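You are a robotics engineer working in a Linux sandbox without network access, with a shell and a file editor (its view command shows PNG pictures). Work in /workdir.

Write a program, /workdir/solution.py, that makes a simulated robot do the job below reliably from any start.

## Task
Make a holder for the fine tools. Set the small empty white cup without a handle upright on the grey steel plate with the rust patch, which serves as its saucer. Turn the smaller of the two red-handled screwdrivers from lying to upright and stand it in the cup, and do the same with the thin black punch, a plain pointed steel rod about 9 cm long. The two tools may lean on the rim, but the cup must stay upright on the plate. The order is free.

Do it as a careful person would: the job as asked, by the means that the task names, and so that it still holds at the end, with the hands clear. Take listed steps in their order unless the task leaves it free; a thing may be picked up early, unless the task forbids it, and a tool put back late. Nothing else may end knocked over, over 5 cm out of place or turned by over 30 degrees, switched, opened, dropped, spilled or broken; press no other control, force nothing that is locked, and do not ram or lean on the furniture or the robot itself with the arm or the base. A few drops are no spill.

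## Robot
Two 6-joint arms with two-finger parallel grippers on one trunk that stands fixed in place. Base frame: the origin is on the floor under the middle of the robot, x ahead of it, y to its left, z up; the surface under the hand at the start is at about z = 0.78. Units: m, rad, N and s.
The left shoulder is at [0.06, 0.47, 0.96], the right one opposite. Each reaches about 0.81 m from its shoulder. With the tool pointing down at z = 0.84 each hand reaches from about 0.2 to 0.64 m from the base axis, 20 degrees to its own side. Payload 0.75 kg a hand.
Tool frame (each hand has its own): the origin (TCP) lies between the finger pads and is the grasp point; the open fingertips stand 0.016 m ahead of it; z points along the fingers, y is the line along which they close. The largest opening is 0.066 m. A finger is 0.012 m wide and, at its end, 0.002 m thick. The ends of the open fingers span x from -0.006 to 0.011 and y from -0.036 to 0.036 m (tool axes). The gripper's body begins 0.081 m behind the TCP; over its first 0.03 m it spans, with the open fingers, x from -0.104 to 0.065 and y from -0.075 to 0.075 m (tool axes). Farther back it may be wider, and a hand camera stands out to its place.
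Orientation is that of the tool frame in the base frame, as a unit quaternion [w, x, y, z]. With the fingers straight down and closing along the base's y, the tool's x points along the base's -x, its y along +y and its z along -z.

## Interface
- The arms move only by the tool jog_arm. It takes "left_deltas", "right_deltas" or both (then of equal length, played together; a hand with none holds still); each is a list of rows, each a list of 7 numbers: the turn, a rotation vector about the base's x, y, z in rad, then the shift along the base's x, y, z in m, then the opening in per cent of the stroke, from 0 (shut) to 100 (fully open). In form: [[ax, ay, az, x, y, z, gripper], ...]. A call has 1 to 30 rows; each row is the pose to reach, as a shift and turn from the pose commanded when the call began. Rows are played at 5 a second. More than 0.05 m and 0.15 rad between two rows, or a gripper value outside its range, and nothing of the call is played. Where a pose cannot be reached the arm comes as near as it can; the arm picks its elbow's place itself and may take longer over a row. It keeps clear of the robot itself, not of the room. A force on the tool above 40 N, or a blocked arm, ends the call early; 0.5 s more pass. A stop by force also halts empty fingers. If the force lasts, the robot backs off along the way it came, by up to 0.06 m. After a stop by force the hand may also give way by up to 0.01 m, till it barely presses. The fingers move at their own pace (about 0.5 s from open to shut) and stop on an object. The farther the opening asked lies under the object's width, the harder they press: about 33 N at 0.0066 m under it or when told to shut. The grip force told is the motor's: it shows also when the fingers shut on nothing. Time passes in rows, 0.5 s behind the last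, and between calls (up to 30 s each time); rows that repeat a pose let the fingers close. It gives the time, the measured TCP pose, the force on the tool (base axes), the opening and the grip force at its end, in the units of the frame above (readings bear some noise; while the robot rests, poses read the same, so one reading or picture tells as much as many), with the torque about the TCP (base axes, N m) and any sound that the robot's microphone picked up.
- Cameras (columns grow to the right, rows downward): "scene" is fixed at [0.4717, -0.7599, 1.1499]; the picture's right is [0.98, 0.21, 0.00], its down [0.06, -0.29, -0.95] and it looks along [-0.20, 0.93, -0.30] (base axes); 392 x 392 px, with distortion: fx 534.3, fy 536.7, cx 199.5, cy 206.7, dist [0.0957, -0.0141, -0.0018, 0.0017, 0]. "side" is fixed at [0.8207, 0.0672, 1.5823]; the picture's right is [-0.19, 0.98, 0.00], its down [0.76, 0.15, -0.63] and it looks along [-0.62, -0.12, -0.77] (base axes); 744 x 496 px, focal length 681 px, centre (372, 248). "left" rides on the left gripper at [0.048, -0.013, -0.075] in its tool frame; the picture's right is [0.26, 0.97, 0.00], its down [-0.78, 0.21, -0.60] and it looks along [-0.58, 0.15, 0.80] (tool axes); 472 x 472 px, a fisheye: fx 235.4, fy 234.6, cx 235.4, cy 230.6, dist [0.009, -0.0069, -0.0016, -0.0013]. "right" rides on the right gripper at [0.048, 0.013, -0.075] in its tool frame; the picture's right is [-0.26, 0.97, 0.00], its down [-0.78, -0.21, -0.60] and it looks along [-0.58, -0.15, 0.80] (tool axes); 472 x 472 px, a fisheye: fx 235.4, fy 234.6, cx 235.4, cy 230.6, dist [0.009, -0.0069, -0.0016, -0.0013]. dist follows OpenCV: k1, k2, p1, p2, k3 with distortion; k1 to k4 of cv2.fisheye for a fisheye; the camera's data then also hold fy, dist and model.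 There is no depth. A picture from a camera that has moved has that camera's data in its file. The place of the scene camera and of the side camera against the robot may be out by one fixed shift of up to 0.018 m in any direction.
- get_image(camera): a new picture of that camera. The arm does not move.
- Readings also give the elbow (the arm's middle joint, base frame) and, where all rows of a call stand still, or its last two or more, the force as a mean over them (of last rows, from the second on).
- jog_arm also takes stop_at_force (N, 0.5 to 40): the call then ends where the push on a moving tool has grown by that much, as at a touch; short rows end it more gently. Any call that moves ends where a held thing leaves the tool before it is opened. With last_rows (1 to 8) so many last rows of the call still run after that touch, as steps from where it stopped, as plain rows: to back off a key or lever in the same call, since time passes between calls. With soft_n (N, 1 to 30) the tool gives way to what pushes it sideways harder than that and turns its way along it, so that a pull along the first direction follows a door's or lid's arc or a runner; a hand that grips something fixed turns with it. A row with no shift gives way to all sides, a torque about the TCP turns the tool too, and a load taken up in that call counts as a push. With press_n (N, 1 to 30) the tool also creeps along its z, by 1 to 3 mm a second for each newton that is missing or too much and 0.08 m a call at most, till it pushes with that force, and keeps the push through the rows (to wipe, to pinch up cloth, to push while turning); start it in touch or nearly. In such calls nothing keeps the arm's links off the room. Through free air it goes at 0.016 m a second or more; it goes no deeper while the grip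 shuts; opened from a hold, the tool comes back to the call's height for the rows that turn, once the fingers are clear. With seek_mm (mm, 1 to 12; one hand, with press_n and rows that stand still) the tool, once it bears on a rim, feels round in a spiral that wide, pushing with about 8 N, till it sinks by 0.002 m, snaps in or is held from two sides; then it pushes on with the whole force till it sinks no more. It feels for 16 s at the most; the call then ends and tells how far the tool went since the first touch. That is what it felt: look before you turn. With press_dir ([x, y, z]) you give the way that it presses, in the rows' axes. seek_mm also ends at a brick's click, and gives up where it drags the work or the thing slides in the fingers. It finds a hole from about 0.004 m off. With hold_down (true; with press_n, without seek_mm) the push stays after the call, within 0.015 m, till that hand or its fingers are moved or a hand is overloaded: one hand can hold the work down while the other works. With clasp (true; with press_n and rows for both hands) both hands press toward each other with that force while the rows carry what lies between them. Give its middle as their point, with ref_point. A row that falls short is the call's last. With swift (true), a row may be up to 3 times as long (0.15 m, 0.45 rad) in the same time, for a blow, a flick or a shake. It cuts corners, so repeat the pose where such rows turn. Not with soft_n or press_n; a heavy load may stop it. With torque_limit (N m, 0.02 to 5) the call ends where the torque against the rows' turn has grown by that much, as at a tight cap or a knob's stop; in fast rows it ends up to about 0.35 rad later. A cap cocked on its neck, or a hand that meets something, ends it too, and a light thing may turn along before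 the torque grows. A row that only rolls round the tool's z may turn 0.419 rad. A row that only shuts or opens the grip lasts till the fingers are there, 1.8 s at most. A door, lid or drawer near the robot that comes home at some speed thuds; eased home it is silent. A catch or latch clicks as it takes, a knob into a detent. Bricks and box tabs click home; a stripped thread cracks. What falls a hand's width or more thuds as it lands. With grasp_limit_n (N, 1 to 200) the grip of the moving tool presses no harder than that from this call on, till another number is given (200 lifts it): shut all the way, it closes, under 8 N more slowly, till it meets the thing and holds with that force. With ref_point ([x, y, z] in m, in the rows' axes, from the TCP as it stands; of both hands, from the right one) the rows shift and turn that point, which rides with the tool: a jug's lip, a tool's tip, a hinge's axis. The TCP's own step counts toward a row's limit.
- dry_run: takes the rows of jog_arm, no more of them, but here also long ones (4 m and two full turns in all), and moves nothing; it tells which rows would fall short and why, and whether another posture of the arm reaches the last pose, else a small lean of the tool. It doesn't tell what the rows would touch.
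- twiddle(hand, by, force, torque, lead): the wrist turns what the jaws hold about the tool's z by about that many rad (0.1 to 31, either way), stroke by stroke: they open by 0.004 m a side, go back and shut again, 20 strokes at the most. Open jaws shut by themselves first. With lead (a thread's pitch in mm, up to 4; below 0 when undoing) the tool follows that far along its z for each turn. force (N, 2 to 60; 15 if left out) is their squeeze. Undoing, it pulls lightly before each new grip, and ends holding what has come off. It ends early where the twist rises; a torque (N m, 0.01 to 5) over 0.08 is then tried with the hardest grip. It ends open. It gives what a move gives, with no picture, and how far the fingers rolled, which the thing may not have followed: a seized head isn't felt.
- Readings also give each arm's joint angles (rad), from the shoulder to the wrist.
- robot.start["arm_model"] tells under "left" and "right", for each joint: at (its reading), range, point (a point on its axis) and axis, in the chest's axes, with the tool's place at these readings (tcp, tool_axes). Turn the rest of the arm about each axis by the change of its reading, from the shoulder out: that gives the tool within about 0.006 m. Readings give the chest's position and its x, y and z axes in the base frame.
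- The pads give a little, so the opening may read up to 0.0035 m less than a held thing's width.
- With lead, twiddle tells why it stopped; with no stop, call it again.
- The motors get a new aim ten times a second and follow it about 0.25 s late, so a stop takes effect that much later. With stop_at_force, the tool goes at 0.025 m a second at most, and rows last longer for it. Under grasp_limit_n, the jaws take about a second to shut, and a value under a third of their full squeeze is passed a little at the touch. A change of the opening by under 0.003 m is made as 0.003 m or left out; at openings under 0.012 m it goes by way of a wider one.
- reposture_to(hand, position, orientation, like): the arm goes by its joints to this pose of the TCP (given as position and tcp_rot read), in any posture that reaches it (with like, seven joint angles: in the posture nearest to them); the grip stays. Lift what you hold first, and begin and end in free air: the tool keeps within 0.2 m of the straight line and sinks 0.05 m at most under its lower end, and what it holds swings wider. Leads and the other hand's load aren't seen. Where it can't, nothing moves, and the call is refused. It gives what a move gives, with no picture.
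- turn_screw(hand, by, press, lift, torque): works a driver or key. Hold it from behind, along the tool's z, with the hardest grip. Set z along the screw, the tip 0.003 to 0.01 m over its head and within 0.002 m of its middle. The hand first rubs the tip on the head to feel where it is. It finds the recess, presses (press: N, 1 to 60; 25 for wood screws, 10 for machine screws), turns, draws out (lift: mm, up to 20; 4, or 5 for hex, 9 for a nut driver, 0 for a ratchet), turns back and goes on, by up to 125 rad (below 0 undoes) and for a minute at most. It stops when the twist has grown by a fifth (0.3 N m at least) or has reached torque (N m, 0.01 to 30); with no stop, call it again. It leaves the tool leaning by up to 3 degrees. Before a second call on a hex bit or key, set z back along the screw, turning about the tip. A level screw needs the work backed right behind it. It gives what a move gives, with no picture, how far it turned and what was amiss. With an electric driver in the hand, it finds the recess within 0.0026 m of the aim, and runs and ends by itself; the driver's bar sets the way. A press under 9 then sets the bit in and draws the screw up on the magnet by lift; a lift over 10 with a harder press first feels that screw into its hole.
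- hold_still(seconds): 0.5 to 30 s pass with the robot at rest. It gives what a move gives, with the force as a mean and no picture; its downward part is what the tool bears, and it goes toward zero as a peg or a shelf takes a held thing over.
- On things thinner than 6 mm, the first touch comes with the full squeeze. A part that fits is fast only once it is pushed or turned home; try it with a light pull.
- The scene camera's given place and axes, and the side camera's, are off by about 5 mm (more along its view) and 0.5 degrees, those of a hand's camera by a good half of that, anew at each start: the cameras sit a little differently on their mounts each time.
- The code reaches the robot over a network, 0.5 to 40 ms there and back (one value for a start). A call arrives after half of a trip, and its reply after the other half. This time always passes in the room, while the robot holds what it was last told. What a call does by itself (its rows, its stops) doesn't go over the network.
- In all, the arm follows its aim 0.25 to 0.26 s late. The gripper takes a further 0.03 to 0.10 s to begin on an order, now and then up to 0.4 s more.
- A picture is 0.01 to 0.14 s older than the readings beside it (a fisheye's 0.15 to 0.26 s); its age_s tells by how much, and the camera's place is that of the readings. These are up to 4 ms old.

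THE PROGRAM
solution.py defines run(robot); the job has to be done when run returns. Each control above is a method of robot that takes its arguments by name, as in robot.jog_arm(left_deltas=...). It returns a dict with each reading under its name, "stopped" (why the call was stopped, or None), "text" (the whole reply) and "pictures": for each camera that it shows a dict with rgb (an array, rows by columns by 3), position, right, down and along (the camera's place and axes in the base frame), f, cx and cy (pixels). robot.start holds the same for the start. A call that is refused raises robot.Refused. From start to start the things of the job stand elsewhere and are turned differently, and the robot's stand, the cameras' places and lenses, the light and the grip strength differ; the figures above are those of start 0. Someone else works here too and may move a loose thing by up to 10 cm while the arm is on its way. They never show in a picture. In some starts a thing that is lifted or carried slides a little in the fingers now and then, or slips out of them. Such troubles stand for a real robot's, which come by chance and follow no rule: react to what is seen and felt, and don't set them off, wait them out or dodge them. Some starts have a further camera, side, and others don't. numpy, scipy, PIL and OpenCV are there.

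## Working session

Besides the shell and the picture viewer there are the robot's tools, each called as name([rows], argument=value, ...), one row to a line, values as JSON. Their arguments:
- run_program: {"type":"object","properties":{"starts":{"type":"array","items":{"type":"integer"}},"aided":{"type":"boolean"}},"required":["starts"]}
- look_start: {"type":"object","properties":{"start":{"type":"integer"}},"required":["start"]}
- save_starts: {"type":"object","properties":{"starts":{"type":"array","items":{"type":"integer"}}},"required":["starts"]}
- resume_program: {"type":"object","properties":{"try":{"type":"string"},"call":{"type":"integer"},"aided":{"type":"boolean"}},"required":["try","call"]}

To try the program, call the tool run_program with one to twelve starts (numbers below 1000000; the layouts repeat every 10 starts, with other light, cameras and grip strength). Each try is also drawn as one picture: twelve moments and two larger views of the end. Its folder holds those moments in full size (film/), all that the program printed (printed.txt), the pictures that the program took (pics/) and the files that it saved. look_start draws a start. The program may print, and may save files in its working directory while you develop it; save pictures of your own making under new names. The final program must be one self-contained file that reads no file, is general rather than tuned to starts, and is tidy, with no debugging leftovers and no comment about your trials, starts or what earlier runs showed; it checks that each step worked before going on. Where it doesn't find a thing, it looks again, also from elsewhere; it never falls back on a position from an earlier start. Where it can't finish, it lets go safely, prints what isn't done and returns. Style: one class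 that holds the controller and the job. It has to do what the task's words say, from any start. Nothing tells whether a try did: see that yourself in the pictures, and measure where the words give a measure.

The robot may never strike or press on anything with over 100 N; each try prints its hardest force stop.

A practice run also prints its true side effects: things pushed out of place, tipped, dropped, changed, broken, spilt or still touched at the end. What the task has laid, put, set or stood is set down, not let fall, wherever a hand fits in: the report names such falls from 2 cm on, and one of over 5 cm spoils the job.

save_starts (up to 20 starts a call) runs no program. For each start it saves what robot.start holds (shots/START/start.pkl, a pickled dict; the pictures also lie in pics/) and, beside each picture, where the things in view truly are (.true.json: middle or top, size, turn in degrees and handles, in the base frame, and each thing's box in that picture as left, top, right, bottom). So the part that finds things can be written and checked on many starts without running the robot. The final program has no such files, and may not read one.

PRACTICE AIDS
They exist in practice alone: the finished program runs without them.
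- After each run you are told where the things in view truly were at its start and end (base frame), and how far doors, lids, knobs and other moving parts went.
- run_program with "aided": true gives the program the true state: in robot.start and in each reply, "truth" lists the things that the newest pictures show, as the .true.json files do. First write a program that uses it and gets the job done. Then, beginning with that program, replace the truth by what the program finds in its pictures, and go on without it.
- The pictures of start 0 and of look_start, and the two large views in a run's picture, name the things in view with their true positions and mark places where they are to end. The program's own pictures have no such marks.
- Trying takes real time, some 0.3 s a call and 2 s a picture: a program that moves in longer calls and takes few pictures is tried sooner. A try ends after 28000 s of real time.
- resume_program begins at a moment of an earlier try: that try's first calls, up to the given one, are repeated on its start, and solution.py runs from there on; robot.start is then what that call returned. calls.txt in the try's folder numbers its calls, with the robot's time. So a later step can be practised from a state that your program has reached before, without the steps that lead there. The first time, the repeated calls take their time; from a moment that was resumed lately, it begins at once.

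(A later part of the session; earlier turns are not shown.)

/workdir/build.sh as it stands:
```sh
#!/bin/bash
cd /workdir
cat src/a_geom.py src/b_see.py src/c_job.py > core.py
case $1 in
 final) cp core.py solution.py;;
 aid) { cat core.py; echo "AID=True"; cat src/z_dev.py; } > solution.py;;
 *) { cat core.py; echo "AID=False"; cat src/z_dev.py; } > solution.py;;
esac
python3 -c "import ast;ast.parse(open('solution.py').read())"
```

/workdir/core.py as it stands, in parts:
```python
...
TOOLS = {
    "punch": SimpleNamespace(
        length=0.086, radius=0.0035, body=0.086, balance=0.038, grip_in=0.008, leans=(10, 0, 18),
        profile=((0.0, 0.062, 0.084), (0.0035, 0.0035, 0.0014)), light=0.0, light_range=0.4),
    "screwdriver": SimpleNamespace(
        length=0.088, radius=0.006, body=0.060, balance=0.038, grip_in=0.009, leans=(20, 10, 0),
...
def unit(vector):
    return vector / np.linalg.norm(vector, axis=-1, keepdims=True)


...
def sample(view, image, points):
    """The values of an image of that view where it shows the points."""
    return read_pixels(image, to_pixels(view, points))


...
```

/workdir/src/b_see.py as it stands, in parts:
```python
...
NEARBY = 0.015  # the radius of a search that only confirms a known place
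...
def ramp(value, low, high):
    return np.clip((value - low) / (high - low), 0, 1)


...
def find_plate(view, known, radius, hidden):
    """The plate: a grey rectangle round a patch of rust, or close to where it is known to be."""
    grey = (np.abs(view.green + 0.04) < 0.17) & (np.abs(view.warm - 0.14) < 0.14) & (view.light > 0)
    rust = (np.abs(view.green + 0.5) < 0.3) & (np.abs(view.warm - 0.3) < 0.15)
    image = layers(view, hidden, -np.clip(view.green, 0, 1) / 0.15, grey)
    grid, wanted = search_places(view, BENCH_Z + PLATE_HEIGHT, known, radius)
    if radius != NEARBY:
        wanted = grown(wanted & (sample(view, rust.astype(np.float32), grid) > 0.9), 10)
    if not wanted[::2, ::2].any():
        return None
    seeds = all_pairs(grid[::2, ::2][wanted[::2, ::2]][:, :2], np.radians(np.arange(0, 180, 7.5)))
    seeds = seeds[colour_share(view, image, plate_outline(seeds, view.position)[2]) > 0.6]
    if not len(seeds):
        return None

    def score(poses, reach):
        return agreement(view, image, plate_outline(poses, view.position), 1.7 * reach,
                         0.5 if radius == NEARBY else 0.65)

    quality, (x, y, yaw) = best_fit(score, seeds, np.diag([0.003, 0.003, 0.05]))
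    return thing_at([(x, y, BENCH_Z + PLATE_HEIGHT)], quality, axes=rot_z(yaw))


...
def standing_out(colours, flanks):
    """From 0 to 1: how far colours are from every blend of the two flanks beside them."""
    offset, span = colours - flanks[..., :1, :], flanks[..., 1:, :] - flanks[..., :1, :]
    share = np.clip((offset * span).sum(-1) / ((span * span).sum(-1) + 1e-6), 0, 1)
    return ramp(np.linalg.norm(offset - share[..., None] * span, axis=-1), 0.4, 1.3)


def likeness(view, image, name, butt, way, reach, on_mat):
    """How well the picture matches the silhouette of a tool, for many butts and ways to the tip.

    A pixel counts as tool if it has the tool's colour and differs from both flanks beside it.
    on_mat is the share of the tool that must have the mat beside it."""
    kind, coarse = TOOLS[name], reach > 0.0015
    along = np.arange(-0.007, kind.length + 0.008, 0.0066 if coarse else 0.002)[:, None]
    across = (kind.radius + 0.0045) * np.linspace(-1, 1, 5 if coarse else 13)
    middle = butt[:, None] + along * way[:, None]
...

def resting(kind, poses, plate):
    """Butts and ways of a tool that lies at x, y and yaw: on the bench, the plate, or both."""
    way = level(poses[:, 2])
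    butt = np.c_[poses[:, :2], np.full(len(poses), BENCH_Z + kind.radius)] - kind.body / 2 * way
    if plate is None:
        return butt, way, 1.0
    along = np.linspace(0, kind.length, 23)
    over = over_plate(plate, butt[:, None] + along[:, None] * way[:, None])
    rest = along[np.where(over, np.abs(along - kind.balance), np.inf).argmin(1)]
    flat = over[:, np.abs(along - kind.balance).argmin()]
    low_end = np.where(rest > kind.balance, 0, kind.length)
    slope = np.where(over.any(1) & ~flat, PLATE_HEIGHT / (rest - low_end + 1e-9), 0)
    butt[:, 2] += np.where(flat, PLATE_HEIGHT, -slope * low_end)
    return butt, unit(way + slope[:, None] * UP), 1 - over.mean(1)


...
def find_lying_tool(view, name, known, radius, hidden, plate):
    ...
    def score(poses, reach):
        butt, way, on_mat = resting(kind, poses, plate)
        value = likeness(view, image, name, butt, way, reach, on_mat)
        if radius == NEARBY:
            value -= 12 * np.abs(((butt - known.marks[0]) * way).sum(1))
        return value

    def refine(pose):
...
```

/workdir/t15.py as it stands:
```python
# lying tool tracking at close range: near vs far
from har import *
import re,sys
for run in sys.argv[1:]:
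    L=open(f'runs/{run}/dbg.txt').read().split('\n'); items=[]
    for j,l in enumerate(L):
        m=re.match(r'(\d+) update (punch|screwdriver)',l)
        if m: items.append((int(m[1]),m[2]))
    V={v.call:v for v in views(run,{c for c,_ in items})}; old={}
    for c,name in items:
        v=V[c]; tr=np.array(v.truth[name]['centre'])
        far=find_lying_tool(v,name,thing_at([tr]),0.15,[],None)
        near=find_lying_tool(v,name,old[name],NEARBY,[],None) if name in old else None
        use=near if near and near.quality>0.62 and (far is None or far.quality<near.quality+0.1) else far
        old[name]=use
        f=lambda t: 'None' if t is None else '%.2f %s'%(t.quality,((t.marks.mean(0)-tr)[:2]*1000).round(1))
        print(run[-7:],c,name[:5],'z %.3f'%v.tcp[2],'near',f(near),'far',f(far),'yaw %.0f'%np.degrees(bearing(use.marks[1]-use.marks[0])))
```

View /workdir/my/v.png

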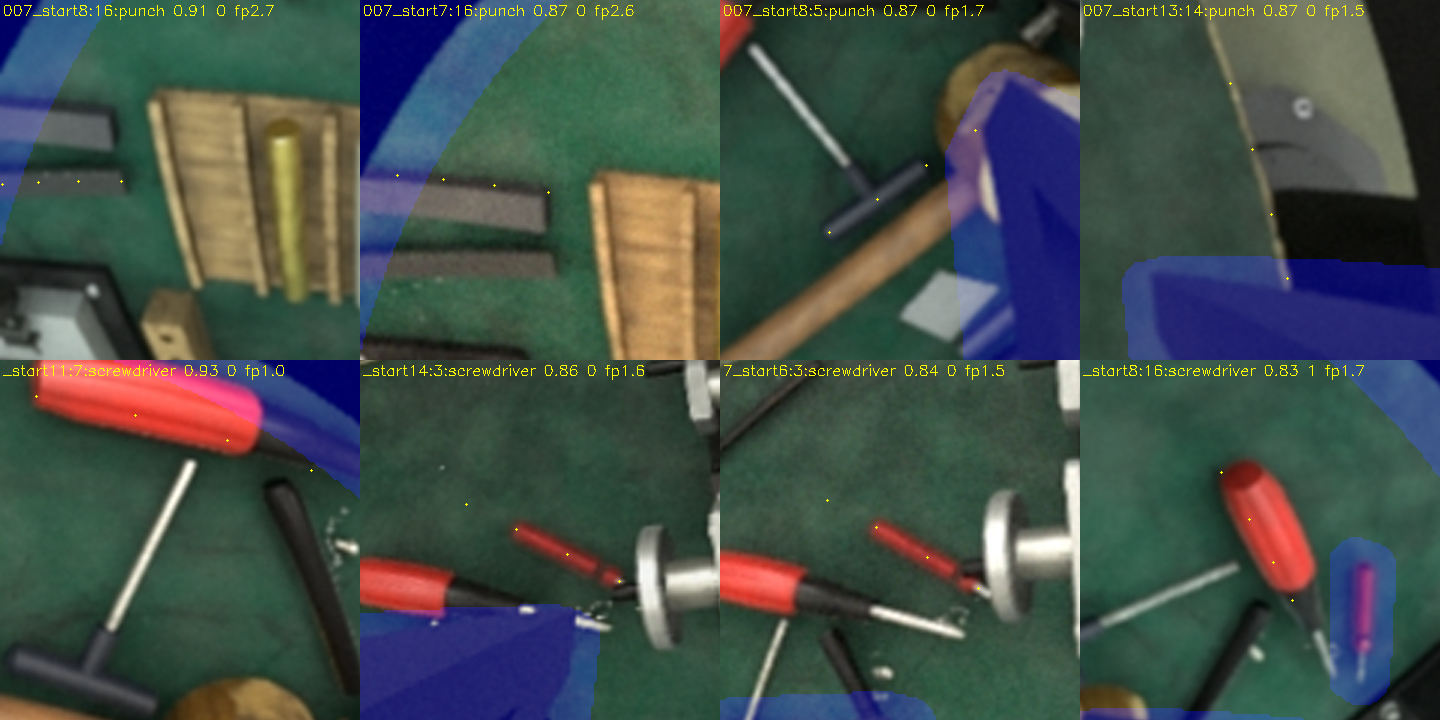

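```bash
cd /workdir && python3 - <<'E'
s=open('src/b_see.py').read()
i=s.index('def likeness'); j=s.index('def resting')
s=s[:i]+'''def likeness(view, image, name, butt, way, reach, least_seen, on_mat):
    """How well the picture matches the silhouette of a tool, for many butts and ways to the tip.

    A pixel counts as tool if it has the tool's colour and stands out from the flanks beside it.
    on_mat is the share of the tool that should have the mat beside it."""
    kind, coarse = TOOLS[name], reach > 0.0015
    along = np.arange(-0.007, kind.length + 0.008, 0.0066 if coarse else 0.002)[:, None]
    across = (kind.radius + 0.0045) * np.linspace(-1, 1, 5 if coarse else 13)
    middle = butt[:, None] + along * way[:, None]
    sight = middle - view.position
    side = unit(np.cross(way[:, None], sight))
    soft = 0.5 * reach + 0.7 * np.linalg.norm(sight, axis=-1)[..., None] / view.focal[0]
    seen = sample(view, image, middle[:, :, None] + across[:, None] * side[:, :, None])
    flanks, spine = seen[:, :, [0, -1]], len(across) // 2
    found = seen[..., 4] * standing_out(seen[..., :3], flanks[..., :3])

    def band(offset, low, high):
        return (np.tanh((offset - low) / soft) - np.tanh((offset - high) / soft)) / 2

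    def mean(values, low, high):
        weight = free * ((along > low) & (along < high)) + 1e-6
        return (weight * values).sum(1) / weight.sum(1)

    radius = np.interp(along, *kind.profile)
    shape = band(across, -radius, radius) * band(along, 0, kind.length)
    stress = np.where((along < 0.006) | (along > kind.length - 0.02), 2.0, 1.0)
    free = seen[..., 5].min(2, keepdims=True)
    telling = stress * free * (1 - 0.8 * (seen[..., 4] - found)[:, :, spine, None])
    shown, whole = (telling * shape ** 2).sum((1, 2)), (stress * shape ** 2).sum((1, 2))
    match = (shown - (telling * (found - shape) ** 2).sum((1, 2))) / np.maximum(shown, least_seen * whole)
    body = mean(seen[:, :, spine], 0.1 * kind.body, 0.9 * kind.body)
    point = mean(seen[:, :, spine, 4:5], kind.length - 0.024, kind.length - 0.006)[:, 0]
    return (match - ramp(body[:, 3], 0.7, 0.2) - 0.15 * ramp(point, 0.5, 0.1)
            - 0.4 * ramp(np.abs(0.4 * body[:, 2] - kind.light) - kind.light_range, 0, 0.3)
            - 0.6 * ramp(mean(flanks[..., 3], 0, kind.body).max(1), 0.2, 0.7)
            - 0.6 * ramp(0.75 * on_mat - mean(flanks[..., 0] > 0.6, 0, kind.length).mean(1), 0, 0.5))


'''+s[j:]
s=s.replace('''        value = likeness(view, image, name, butt, way, reach, on_mat)
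        if radius == NEARBY:
            value -= 12 * np.abs(((butt - known.marks[0]) * way).sum(1))
        return value
''','''        if radius != NEARBY:
            return likeness(view, image, name, butt, way, reach, 0.95, on_mat)
        return (likeness(view, image, name, butt, way, reach, 0.7, on_mat)
                - 12 * np.abs(((butt - known.marks[0]) * way).sum(1)))
''')
open('src/b_see.py','w').write(s)
E
./build.sh dev; OMP_NUM_THREADS=1 python3 t16.py 006 007; python3 t15.py 007_start14 007_start13 007_start7| head -28
```

```text
punch true n 38 [0.69 0.82 0.92 0.94 0.95]
  false [(0.83, 'start13', 14, [0.44, 0.14]), (0.82, 'start13', 18, [0.41, 0.24]), (0.81, '_start8', 16, [0.58, -0.34]), (0.81, '_start0', 18, [0.41, 0.25]), (0.79, '_start6', 16, [0.41, 0.19]), (0.79, '_start8', 12, [0.58, -0.35]), (0.77, '_start8', 9, [0.41, 0.18])]
screwdriver true n 39 [0.78 0.93 0.94 0.95 0.96]
  false [(0.11, 'start12', 18, [0.43, 0.16]), (0.06, '_start8', 3, [0.61, 0.48]), (0.04, 'start11', 7, [0.36, 0.16]), (0.03, 'start13', 7, [0.38, 0.16]), (-0.05, '_start0', 5, [0.38, 0.15]), (-0.06, '_start7', 18, [0.39, 0.17]), (-0.06, '_start8', 5, [0.38, 0.09])]
start14 45 punch z 0.846 near None far 0.94 [2.3 2. ] yaw 162
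start14 48 punch z 0.809 near 0.81 [1.  2.9] far 0.83 [-4.3  4.9] yaw 164
start14 51 punch z 0.847 near 0.96 [1.2 2.5] far 0.96 [1.4 2.3] yaw 162
start14 53 punch z 0.849 near 0.93 [1.9 2.7] far 0.94 [2.1 2.5] yaw 162
start14 56 punch z 0.814 near 0.82 [-0.1  3.1] far 0.85 [-2.2  3.8] yaw 161
start14 59 punch z 0.846 near 0.93 [1.4 2.4] far 0.95 [1.5 2.4] yaw 162
start14 61 punch z 0.848 near 0.93 [2.1 2.5] far 0.94 [2.3 2.4] yaw 162
start14 64 punch z 0.814 near 0.83 [1.6 2.4] far 0.84 [-8.   5.3] yaw 162
start14 70 punch z 0.847 near 0.94 [2.  2.2] far 0.94 [1.9 2.2] yaw 162
start14 72 punch z 0.842 near 0.94 [1.6 2.4] far 0.95 [1.7 2.4] yaw 162
start14 75 punch z 0.816 near 0.87 [0.7 2.7] far 0.84 [-5.8  5.2] yaw 163
start14 85 punch z 0.797 near 0.96 [0.4 3.1] far 0.79 [4.3 1.6] yaw 161
start14 102 screw z 0.841 near None far 0.94 [3.  3.4] yaw 52
start14 105 screw z 0.811 near 0.94 [2.8 3.6] far 0.71 [3.9 4.4] yaw 53
start14 110 screw z 0.797 near 0.94 [3.  3.4] far 0.71 [3.  3.6] yaw 53
start13 41 punch z 0.841 near None far 0.96 [0.3 0.6] yaw -96
start13 44 punch z 0.845 near 0.96 [1.3 0.5] far 0.96 [1.3 0.8] yaw -96
start13 47 punch z 0.812 near 0.94 [0.5 0.7] far 0.80 [0.9 2.6] yaw -96
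start13 52 punch z 0.798 near 0.93 [0.6 1.6] far 0.72 [ 0.3 -1. ] yaw -97
start13 69 screw z 0.845 near None far 0.94 [3.  1.1] yaw 52
start13 72 screw z 0.811 near 0.87 [2.5 1.5] far 0.65 [2.9 1.5] yaw 51
start13 81 screw z 0.798 near 0.93 [3.1 2.6] far 0.70 [3.2 2.7] yaw 52
_start7 43 punch z 0.841 near None far 0.96 [ 1.2 -1. ] yaw 1
_start7 46 punch z 0.811 near 0.96 [ 0.4 -1.1] far 0.79 [ 4.4 -1.1] yaw 1
_start7 55 punch z 0.797 near 0.98 [ 0.4 -1.5] far 0.78 [ 4.5 -1.3] yaw 0
_start7 74 screw z 0.844 near None far 0.91 [ 1.9 -0.3] yaw 53
_start7 77 screw z 0.812 near 0.90 [ 2.  -0.4] far 0.67 [ 2.1 -1. ] yaw 53
_start7 83 screw z 0.797 near 0.92 [1.1 0. ] far 0.69 [2.2 1.3] yaw 52
```

```bash
cd /workdir && ls && cat build.sh && wc -l src/*.py && cat src/a_geom.py
```

```text
build.sh
core.py
geo.py
har.py
kin.py
mont.py
my
pics
reg.py
runs
shots
show.py
show2.py
solution.py
src
src_007
start0
t1.py
t10.py
t11.py
t12.py
t13.py
t14.py
t15.py
t16.py
t17.py
t2.py
t3.py
t4.py
t5.py
t6.py
t7.py
t8.py
t9.py
tab.py
#!/bin/bash
cd /workdir
cat src/a_geom.py src/b_see.py src/c_job.py > core.py
case $1 in
 final) cp core.py solution.py;;
 aid) { cat core.py; echo "AID=True"; cat src/z_dev.py; } > solution.py;;
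 *) { cat core.py; echo "AID=False"; cat src/z_dev.py; } > solution.py;;
esac
python3 -c "import ast;ast.parse(open('solution.py').read())"
  360 src/a_geom.py
  394 src/b_see.py
  859 src/c_job.py
   62 src/z_dev.py
 1675 total
"""Sets the white cup on the rusty plate and stands the punch and the small screwdriver in it.

The arms' readings are off by constant joint offsets.  These are fitted from how the texture of
the bench mat shifts between pictures of the hand cameras, so that all things can be measured,
and all moves planned, in the true base frame.
"""
from itertools import combinations, product
from types import SimpleNamespace

import cv2
import numpy as np
from scipy.ndimage import uniform_filter
from scipy.optimize import least_squares
from scipy.spatial import KDTree
from scipy.spatial.transform import Rotation

# The robot.  Joints: waist, shoulder, elbow, forearm roll, wrist pitch, wrist roll.
HANDS = ("left", "right")
SIDE = {"left": 1, "right": -1}
OTHER = {"left": "right", "right": "left"}
SHOULDER = {hand: np.array([0.06, 0.47 * SIDE[hand], 0.96]) for hand in HANDS}
UPPER_ARM, UPPER_ARM_BEND, FOREARM, HAND_LENGTH = 0.30585, 0.19595, 0.3, 0.1997
JOINT_LOW = np.array([-3.0, -1.7, 0.7, -2.95, 0.25, -2.95])  # clear of stops and singularities
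JOINT_HIGH = np.array([3.0, 1.15, 2.8, 2.95, 2.1, 2.95])
JOINT_FRICTION = np.array([0.002, 0.0175, 0.007, 0.003, 0.003, 0.003])  # half the dead band, rad
JOINT_SAG = np.array([0.0, -0.018, -0.008, 0.0, 0.0, 0.0])  # command minus reading at rest
STROKE = 0.066
FINGERTIP = 0.016
PINCH = np.array([0.0, 0.0, 0.012])  # where the fingertips hold a tool
FINGER_SECTIONS = ((0.016, -0.006, 0.007, 0.003),  # z, least x, most x, thickness
                   (-0.045, -0.020, 0.027, 0.024),
                   (-0.070, -0.022, 0.026, 0.030))
HAND_BOXES = (((-0.022, 0.022), (-0.075, 0.075), (-0.100, -0.072)),  # rail
              ((-0.104, -0.050), (-0.028, 0.028), (-0.125, -0.090)),  # housing
              ((0.035, 0.065), (-0.025, 0.025), (-0.098, -0.070)),  # camera
              ((-0.035, 0.035), (-0.030, 0.030), (-0.230, -0.100)))  # wrist
STAND_FRONT, STAND_TOP = 0.17, 0.833

# The bench and the things of the job.
BENCH_Z = 0.78
BENCH_AREA = (0.19, 0.70, -0.60, 0.48)  # least and most x, least and most y
CUP_RADIUS, CUP_BORE, CUP_HEIGHT, CUP_FLOOR = 0.027, 0.0245, 0.070, 0.004
PLATE_SIZE, PLATE_HEIGHT = np.array([0.110, 0.080]), 0.008
# Lengths run from the butt: body is the part of the tool's own colour, profile gives radii.
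# light is the log of the body's brightness over the mat's; leans are those of a grasping hand.
TOOLS = {
    "punch": SimpleNamespace(
        length=0.086, radius=0.0035, body=0.086, balance=0.038, grip_in=0.008, leans=(10, 0, 18),
        profile=((0.0, 0.062, 0.084), (0.0035, 0.0035, 0.0014)), light=0.0, light_range=0.4),
    "screwdriver": SimpleNamespace(
        length=0.088, radius=0.006, body=0.060, balance=0.038, grip_in=0.009, leans=(20, 10, 0),
        profile=((0.0, 0.0595, 0.0605), (0.0055, 0.0055, 0.0015)), light=0.1, light_range=0.8)}
UP = np.array([0.0, 0.0, 1.0])


# ---------------------------------------------------------------------------------- geometry

def rot_y(angle):
    c, s = np.cos(angle), np.sin(angle)
    return np.array([[c, 0, s], [0, 1, 0], [-s, 0, c]])


def rot_z(angle):
    c, s = np.cos(angle), np.sin(angle)
    return np.array([[c, -s, 0], [s, c, 0], [0, 0, 1]])


def turn(rotvec):
    return cv2.Rodrigues(np.array(rotvec, float))[0]


def turn_between(start, end):
    return Rotation.from_matrix(end @ start.T).as_rotvec()


def unit(vector):
    return vector / np.linalg.norm(vector, axis=-1, keepdims=True)


def aligning(start, end):
    """The least rotation that turns one direction into another."""
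    axis = np.cross(unit(start), unit(end))
    return turn(unit(axis + 1e-12) * np.arctan2(np.linalg.norm(axis), unit(start) @ unit(end)))


def level(angle):
    """The horizontal unit vector of that bearing."""
    return np.stack([np.cos(angle), np.sin(angle), np.zeros_like(angle, float)], -1)


def bearing(vector):
    return np.arctan2(vector[1], vector[0])


def gap(a, b):
    """Horizontal distance."""
    return np.linalg.norm((np.asarray(a) - b)[..., :2], axis=-1)


def at_height(point, z):
    return np.array([point[0], point[1], z])


def segment_distance(points, a, b):
    share = np.clip((points - a) @ (b - a) / ((b - a) @ (b - a)), 0, 1)
    return np.linalg.norm(points - a - share[..., None] * (b - a), axis=-1)


def hand_axes(heading, tilt):
    """Tool axes with the fingers swung from straight down toward heading, the camera behind."""
    return rot_z(heading) @ rot_y(-tilt) @ np.diag([-1.0, 1.0, -1.0])


def elbow_at(hand, q):
    return SHOULDER[hand] + rot_z(q[0]) @ rot_y(q[1] + UPPER_ARM_BEND)[:, 2] * UPPER_ARM


def forward(hand, q):
    """Position and axes of the TCP at these joint angles."""
    forearm = rot_z(q[0]) @ rot_y(q[1] + q[2])
    axes = forearm @ rot_z(q[3]) @ rot_y(q[4]) @ rot_z(q[5])
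    return elbow_at(hand, q) + forearm[:, 2] * FOREARM + axes[:, 2] * HAND_LENGTH, axes


def inverse(hand, position, axes):
    """Joint angles for a TCP pose, elbow up and wrist pitched down; None beyond reach."""
    wrist = position - axes[:, 2] * HAND_LENGTH - SHOULDER[hand]
    cosine = (wrist @ wrist - UPPER_ARM ** 2 - FOREARM ** 2) / (2 * UPPER_ARM * FOREARM)
    if abs(cosine) > 1:
        return None
    bend = np.arccos(cosine)
    pitch = (np.arctan2(np.hypot(*wrist[:2]), wrist[2])
             - np.arctan2(FOREARM * np.sin(bend), UPPER_ARM + FOREARM * cosine))
    rest = (rot_z(bearing(wrist)) @ rot_y(pitch + bend)).T @ axes
    return np.array([bearing(wrist), pitch - UPPER_ARM_BEND, bend + UPPER_ARM_BEND,
                     bearing(rest[:, 2]), np.arccos(np.clip(rest[2, 2], -1, 1)),
                     np.arctan2(rest[2, 1], -rest[2, 0])])


def inverse_position(hand, position, q):
    """The first three joints of q changed so that the TCP comes to position; None if it can't."""
    q = q.copy()
    for _ in range(12):
        here = forward(hand, q)[0]
        if np.linalg.norm(position - here) < 2e-4:
            return q
        jacobian = np.array([forward(hand, q + step)[0] - here for step in 1e-4 * np.eye(6)[:3]])
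        q[:3] += np.clip(np.linalg.lstsq(jacobian.T / 1e-4, position - here, 1e-3)[0], -0.3, 0.3)
    return None


def read_joints(reading, hand):
    q, mirror = reading[hand + "_joint angles"], -SIDE[hand]
    return np.array([mirror * q[0], q[1], q[3], mirror * q[4], q[5], mirror * q[6]])


def corrected(hand, q, offsets, position, axes):
    """Where a frame on the hand truly is that the motors' angles q put at position and axes."""
    (read_at, read_axes), (true_at, true_axes) = forward(hand, q), forward(hand, q + offsets)
    error = true_axes @ read_axes.T
    return true_at + error @ (position - read_at), error @ axes


def finger_points(opening, side):
    """Points that outline one finger, in the tool frame."""
    corners = np.array([(x, side * (opening / 2 + y), z) for z, low, high, thick in FINGER_SECTIONS
                        for x in (low, high) for y in (0, thick)])
    between = [corners[:-4] * (1 - share) + corners[4:] * share for share in (0.2, 0.45, 0.7)]
    return np.concatenate([corners] + between)


def hand_points(opening):
    """Points that outline the whole hand, in the tool frame."""
    boxes = [list(product(*[np.linspace(low, high, 2 + int((high - low) / 0.05))
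                            for low, high in box])) for box in HAND_BOXES]
    return np.concatenate([finger_points(opening, 1), finger_points(opening, -1)] + boxes)


# ----------------------------------------------------------------------------------- cameras

def to_pixels(view, points):
    """Projects points of the base frame through the fisheye of a hand camera."""
    local = (points - view.position) @ view.axes
    radius = np.hypot(local[..., 0], local[..., 1]) + 1e-12
    angle = np.minimum(np.arctan2(radius, local[..., 2]), 1.45)
    bent = angle * np.polyval(np.r_[view.dist[::-1], 1], angle * angle)
    return local[..., :2] * (bent / radius)[..., None] * view.focal + view.centre


def to_rays(view, pixels):
    """Directions, in the base frame, in which the camera sees these pixels."""
    flat = (pixels - view.centre) / view.focal
    bent = np.linalg.norm(flat, axis=-1, keepdims=True) + 1e-12
    angle = bent
    for _ in range(4):
        angle = bent / np.polyval(np.r_[view.dist[::-1], 1], angle * angle)
    return np.concatenate([flat / bent * np.sin(angle), np.cos(angle)], -1) @ view.axes.T


def hit_level(origin, rays, z):
    return origin + rays * ((z - origin[..., 2]) / np.minimum(rays[..., 2], -1e-3))[..., None]


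def read_pixels(image, pixels):
    """The values of an image at these places; zero outside it."""
    flat = pixels.reshape(-1, 2).astype(np.float32)
    grid = np.resize(flat, (len(flat) // 1024 + 1, 1024, 2))
    values = cv2.remap(image, grid, None, cv2.INTER_LINEAR).reshape(-1, *image.shape[2:])
    return values[:len(flat)].reshape(pixels.shape[:-1] + image.shape[2:])


def sample(view, image, points):
    """The values of an image of that view where it shows the points."""
    return read_pixels(image, to_pixels(view, points))


def bench_grid(cell, z, area=BENCH_AREA):
    x, y = np.meshgrid(np.arange(*area[:2], cell), np.arange(*area[2:], cell), indexing="ij")
    return np.stack([x, y, np.full_like(x, z)], -1)


def footprint(view, points):
    """How much of a level surface at these points one pixel covers, in m."""
    offset = points - view.position
    return (offset ** 2).sum(-1) / np.maximum(-offset[..., 2], 1e-3) / view.focal[0]


def blur(image, sigma):
    return cv2.GaussianBlur(image.astype(np.float32), (0, 0), sigma)


def masked_blur(image, mask, sigma):
    return blur(image * mask, sigma) / (blur(mask, sigma) + 1e-6)


def grown(mask, pixels):
    disc = cv2.getStructuringElement(cv2.MORPH_ELLIPSE, (2 * abs(pixels) + 1,) * 2)
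    return (cv2.dilate if pixels > 0 else cv2.erode)(mask.astype(np.uint8), disc) > 0


def covered(view, solids, margin):
    """The pixels that convex solids, each given by points, hide in a view."""
    mask = np.zeros(view.light.shape, np.uint8)
    for points in solids:
        cv2.fillConvexPoly(mask, cv2.convexHull(to_pixels(view, points).astype(np.int32)), 1)
    return grown(mask, margin)


def make_view(picture, hand, reading):
    """A picture of a hand camera, with its lens, its stated pose and its colour measures."""
    u, _, v = np.linalg.svd(np.array([picture[axis] for axis in ("right", "down", "along")]).T)
    view = SimpleNamespace(
        hand=hand, q=read_joints(reading, hand), opening=reading[hand + "_opening"],
        stated=(np.array(picture["position"], float), u @ v),
        focal=np.array([picture["f"], picture.get("fy", picture["f"])]),
        centre=np.array([picture["cx"], picture["cy"]]),
        dist=np.array(picture.get("dist", np.zeros(4)), float)[:4])
    view.position, view.axes = view.stated
    view.rgb = np.asarray(picture["rgb"])
    logs = np.log(blur(view.rgb, 0.7) + 4)
    view.light = logs.mean(2)
    view.green = logs[..., 1] - logs[..., 0]  # high on the mat, near 0 on grey, negative on red
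    view.warm = logs[..., 1] - logs[..., 2]  # negative on blue, high on wood and brass

    rows, columns = np.indices(view.light.shape)
    inside = np.hypot(columns - view.centre[0], rows - view.centre[1]) < 1.03 * view.focal[0]
    tcp, axes = forward(hand, view.q)
    fingers = [tcp + finger_points(view.opening, side) @ axes.T for side in (1, -1)]
    view.free = np.float32(inside & ~covered(view, fingers, 8) & (rows < 0.86 * len(rows)))
    view.mat = (inside & (blur(view.green, 1) > 0.22) & (blur(view.warm, 1) > 0.02)
                & (view.light > np.log(18))).astype(np.float32)
    view.light -= np.median(view.light[view.mat > 0]) if view.mat.mean() > 0.03 else np.log(60)
    return view


# ------------------------------------------------------------------------------- calibration

TEXTURE_CELL, TEXTURE_PATCH = 0.0015, 16
# Expected errors: per hand six joint offsets and the camera's turn and shift; the bench's height.
CALIBRATION_SPREAD = np.r_[2 * ([0.015, 0.01, 0.01, 0.05, 0.05, 0.06] + 3 * [0.004] + 3 * [0.002]),
                           0.003]


def hand_errors(calibration, hand):
    """Joint offsets, camera turn and camera shift of one hand."""
    start = 12 * HANDS.index(hand)
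    return np.split(calibration[start:start + 12], [6, 9])


def camera_pose(view, calibration):
    offsets, camera_turn, camera_shift = hand_errors(calibration, view.hand)
    position, axes = corrected(view.hand, view.q, offsets, *view.stated)
    return position + axes @ camera_shift - calibration[-1] * UP, axes @ turn(camera_turn)


def mat_texture(view, grid):
    """The mat's fine mottling as seen from above, and where it is known."""
    known = sample(view, grown(view.mat > 0, -3).astype(np.float32), grid) > 0.99
    known = (known & (footprint(view, grid) < 0.003)).astype(np.float32)
    shade = sample(view, view.light - 0.3 * view.green, grid)
    return (masked_blur(shade, known, 1.1) - masked_blur(shade, known, 6)) * known, known


def match_textures(first, second, grid, reach):
    """Pairs of bench points at which two textures show the same spot of the mat."""
    (texture, known), (other, other_known) = first, second
    half, search = TEXTURE_PATCH, int(reach / TEXTURE_CELL)
    padded = cv2.copyMakeBorder(other, *[search] * 4, cv2.BORDER_CONSTANT)
    cover = np.minimum(*[cv2.blur(mask, (2 * half + 1,) * 2) for mask in (known, other_known)])
    found = []
    for i, j in product(*[range(half, size - half, half) for size in known.shape]):
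        if cover[i, j] < 0.65:
            continue
        patch = texture[i - half:i + half + 1, j - half:j + half + 1]
        around = padded[i - half:i + half + 1 + 2 * search, j - half:j + half + 1 + 2 * search]
        score = cv2.matchTemplate(around, patch, cv2.TM_CCORR_NORMED)
        a, b = np.unravel_index(score.argmax(), score.shape)
        if score[a, b] > 0.5 and 0 < min(a, b) and max(a, b) < 2 * search:
            fine = [(low - high) / (2 * (low + high - 2 * top) - 1e-9)
                    for low, top, high in (score[a - 1:a + 2, b], score[a, b - 1:b + 2])]
            shift = (np.array([a, b]) + fine - search) * TEXTURE_CELL
            found.append((grid[i, j], grid[i, j] + np.r_[shift, 0]))
    if len(found) < 7:
        return None
    found = np.array(found)
    ends = [np.ascontiguousarray(found[:, k, :2] * 1000, np.float32) for k in (0, 1)]
    agree = cv2.estimateAffine2D(*ends, ransacReprojThreshold=1.5 + 40 * reach)[1].ravel() > 0
    return found[agree] if agree.sum() >= max(7, 0.4 * len(found)) else None


def tie_views(first, second, points):
    """Turns matched bench points into rays of the two cameras, which outlast a calibration."""
    views = (first, second)
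    spread = np.hypot(*[footprint(view, points[:, k]) for k, view in enumerate(views)])
    return SimpleNamespace(
        views=views, spread=0.0002 + 0.3 * spread, weight=min(1.0, np.sqrt(12 / len(points))),
        rays=[unit(points[:, k] - view.position) @ view.axes for k, view in enumerate(views)])


def fit_calibration(ties, calibration):
    """The errors of arms, cameras and bench height under which the tied rays meet on the bench."""
    views = {id(view): view for tie in ties for view in tie.views}

    def misses(errors):
        poses = {key: camera_pose(view, errors) for key, view in views.items()}
        out = []
        for tie in ties:
            hits = [hit_level(poses[id(view)][0], rays @ poses[id(view)][1].T, BENCH_Z)
                    for view, rays in zip(tie.views, tie.rays)]
            out.append((hits[0] - hits[1])[:, :2] / tie.spread[:, None])
        return np.concatenate(out)

    weights = np.concatenate([np.full(len(tie.spread), tie.weight) for tie in ties])
    for limit in (30.0, 4.0, 2.0):
        trust = weights / np.sqrt(1 + (misses(calibration) ** 2).sum(1) / limit ** 2)
        fit = least_squares(
            lambda x: np.r_[(misses(x) * trust[:, None]).ravel(), x / CALIBRATION_SPREAD],
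            calibration, x_scale=CALIBRATION_SPREAD, max_nfev=2)
        calibration = fit.x
    return calibration
```

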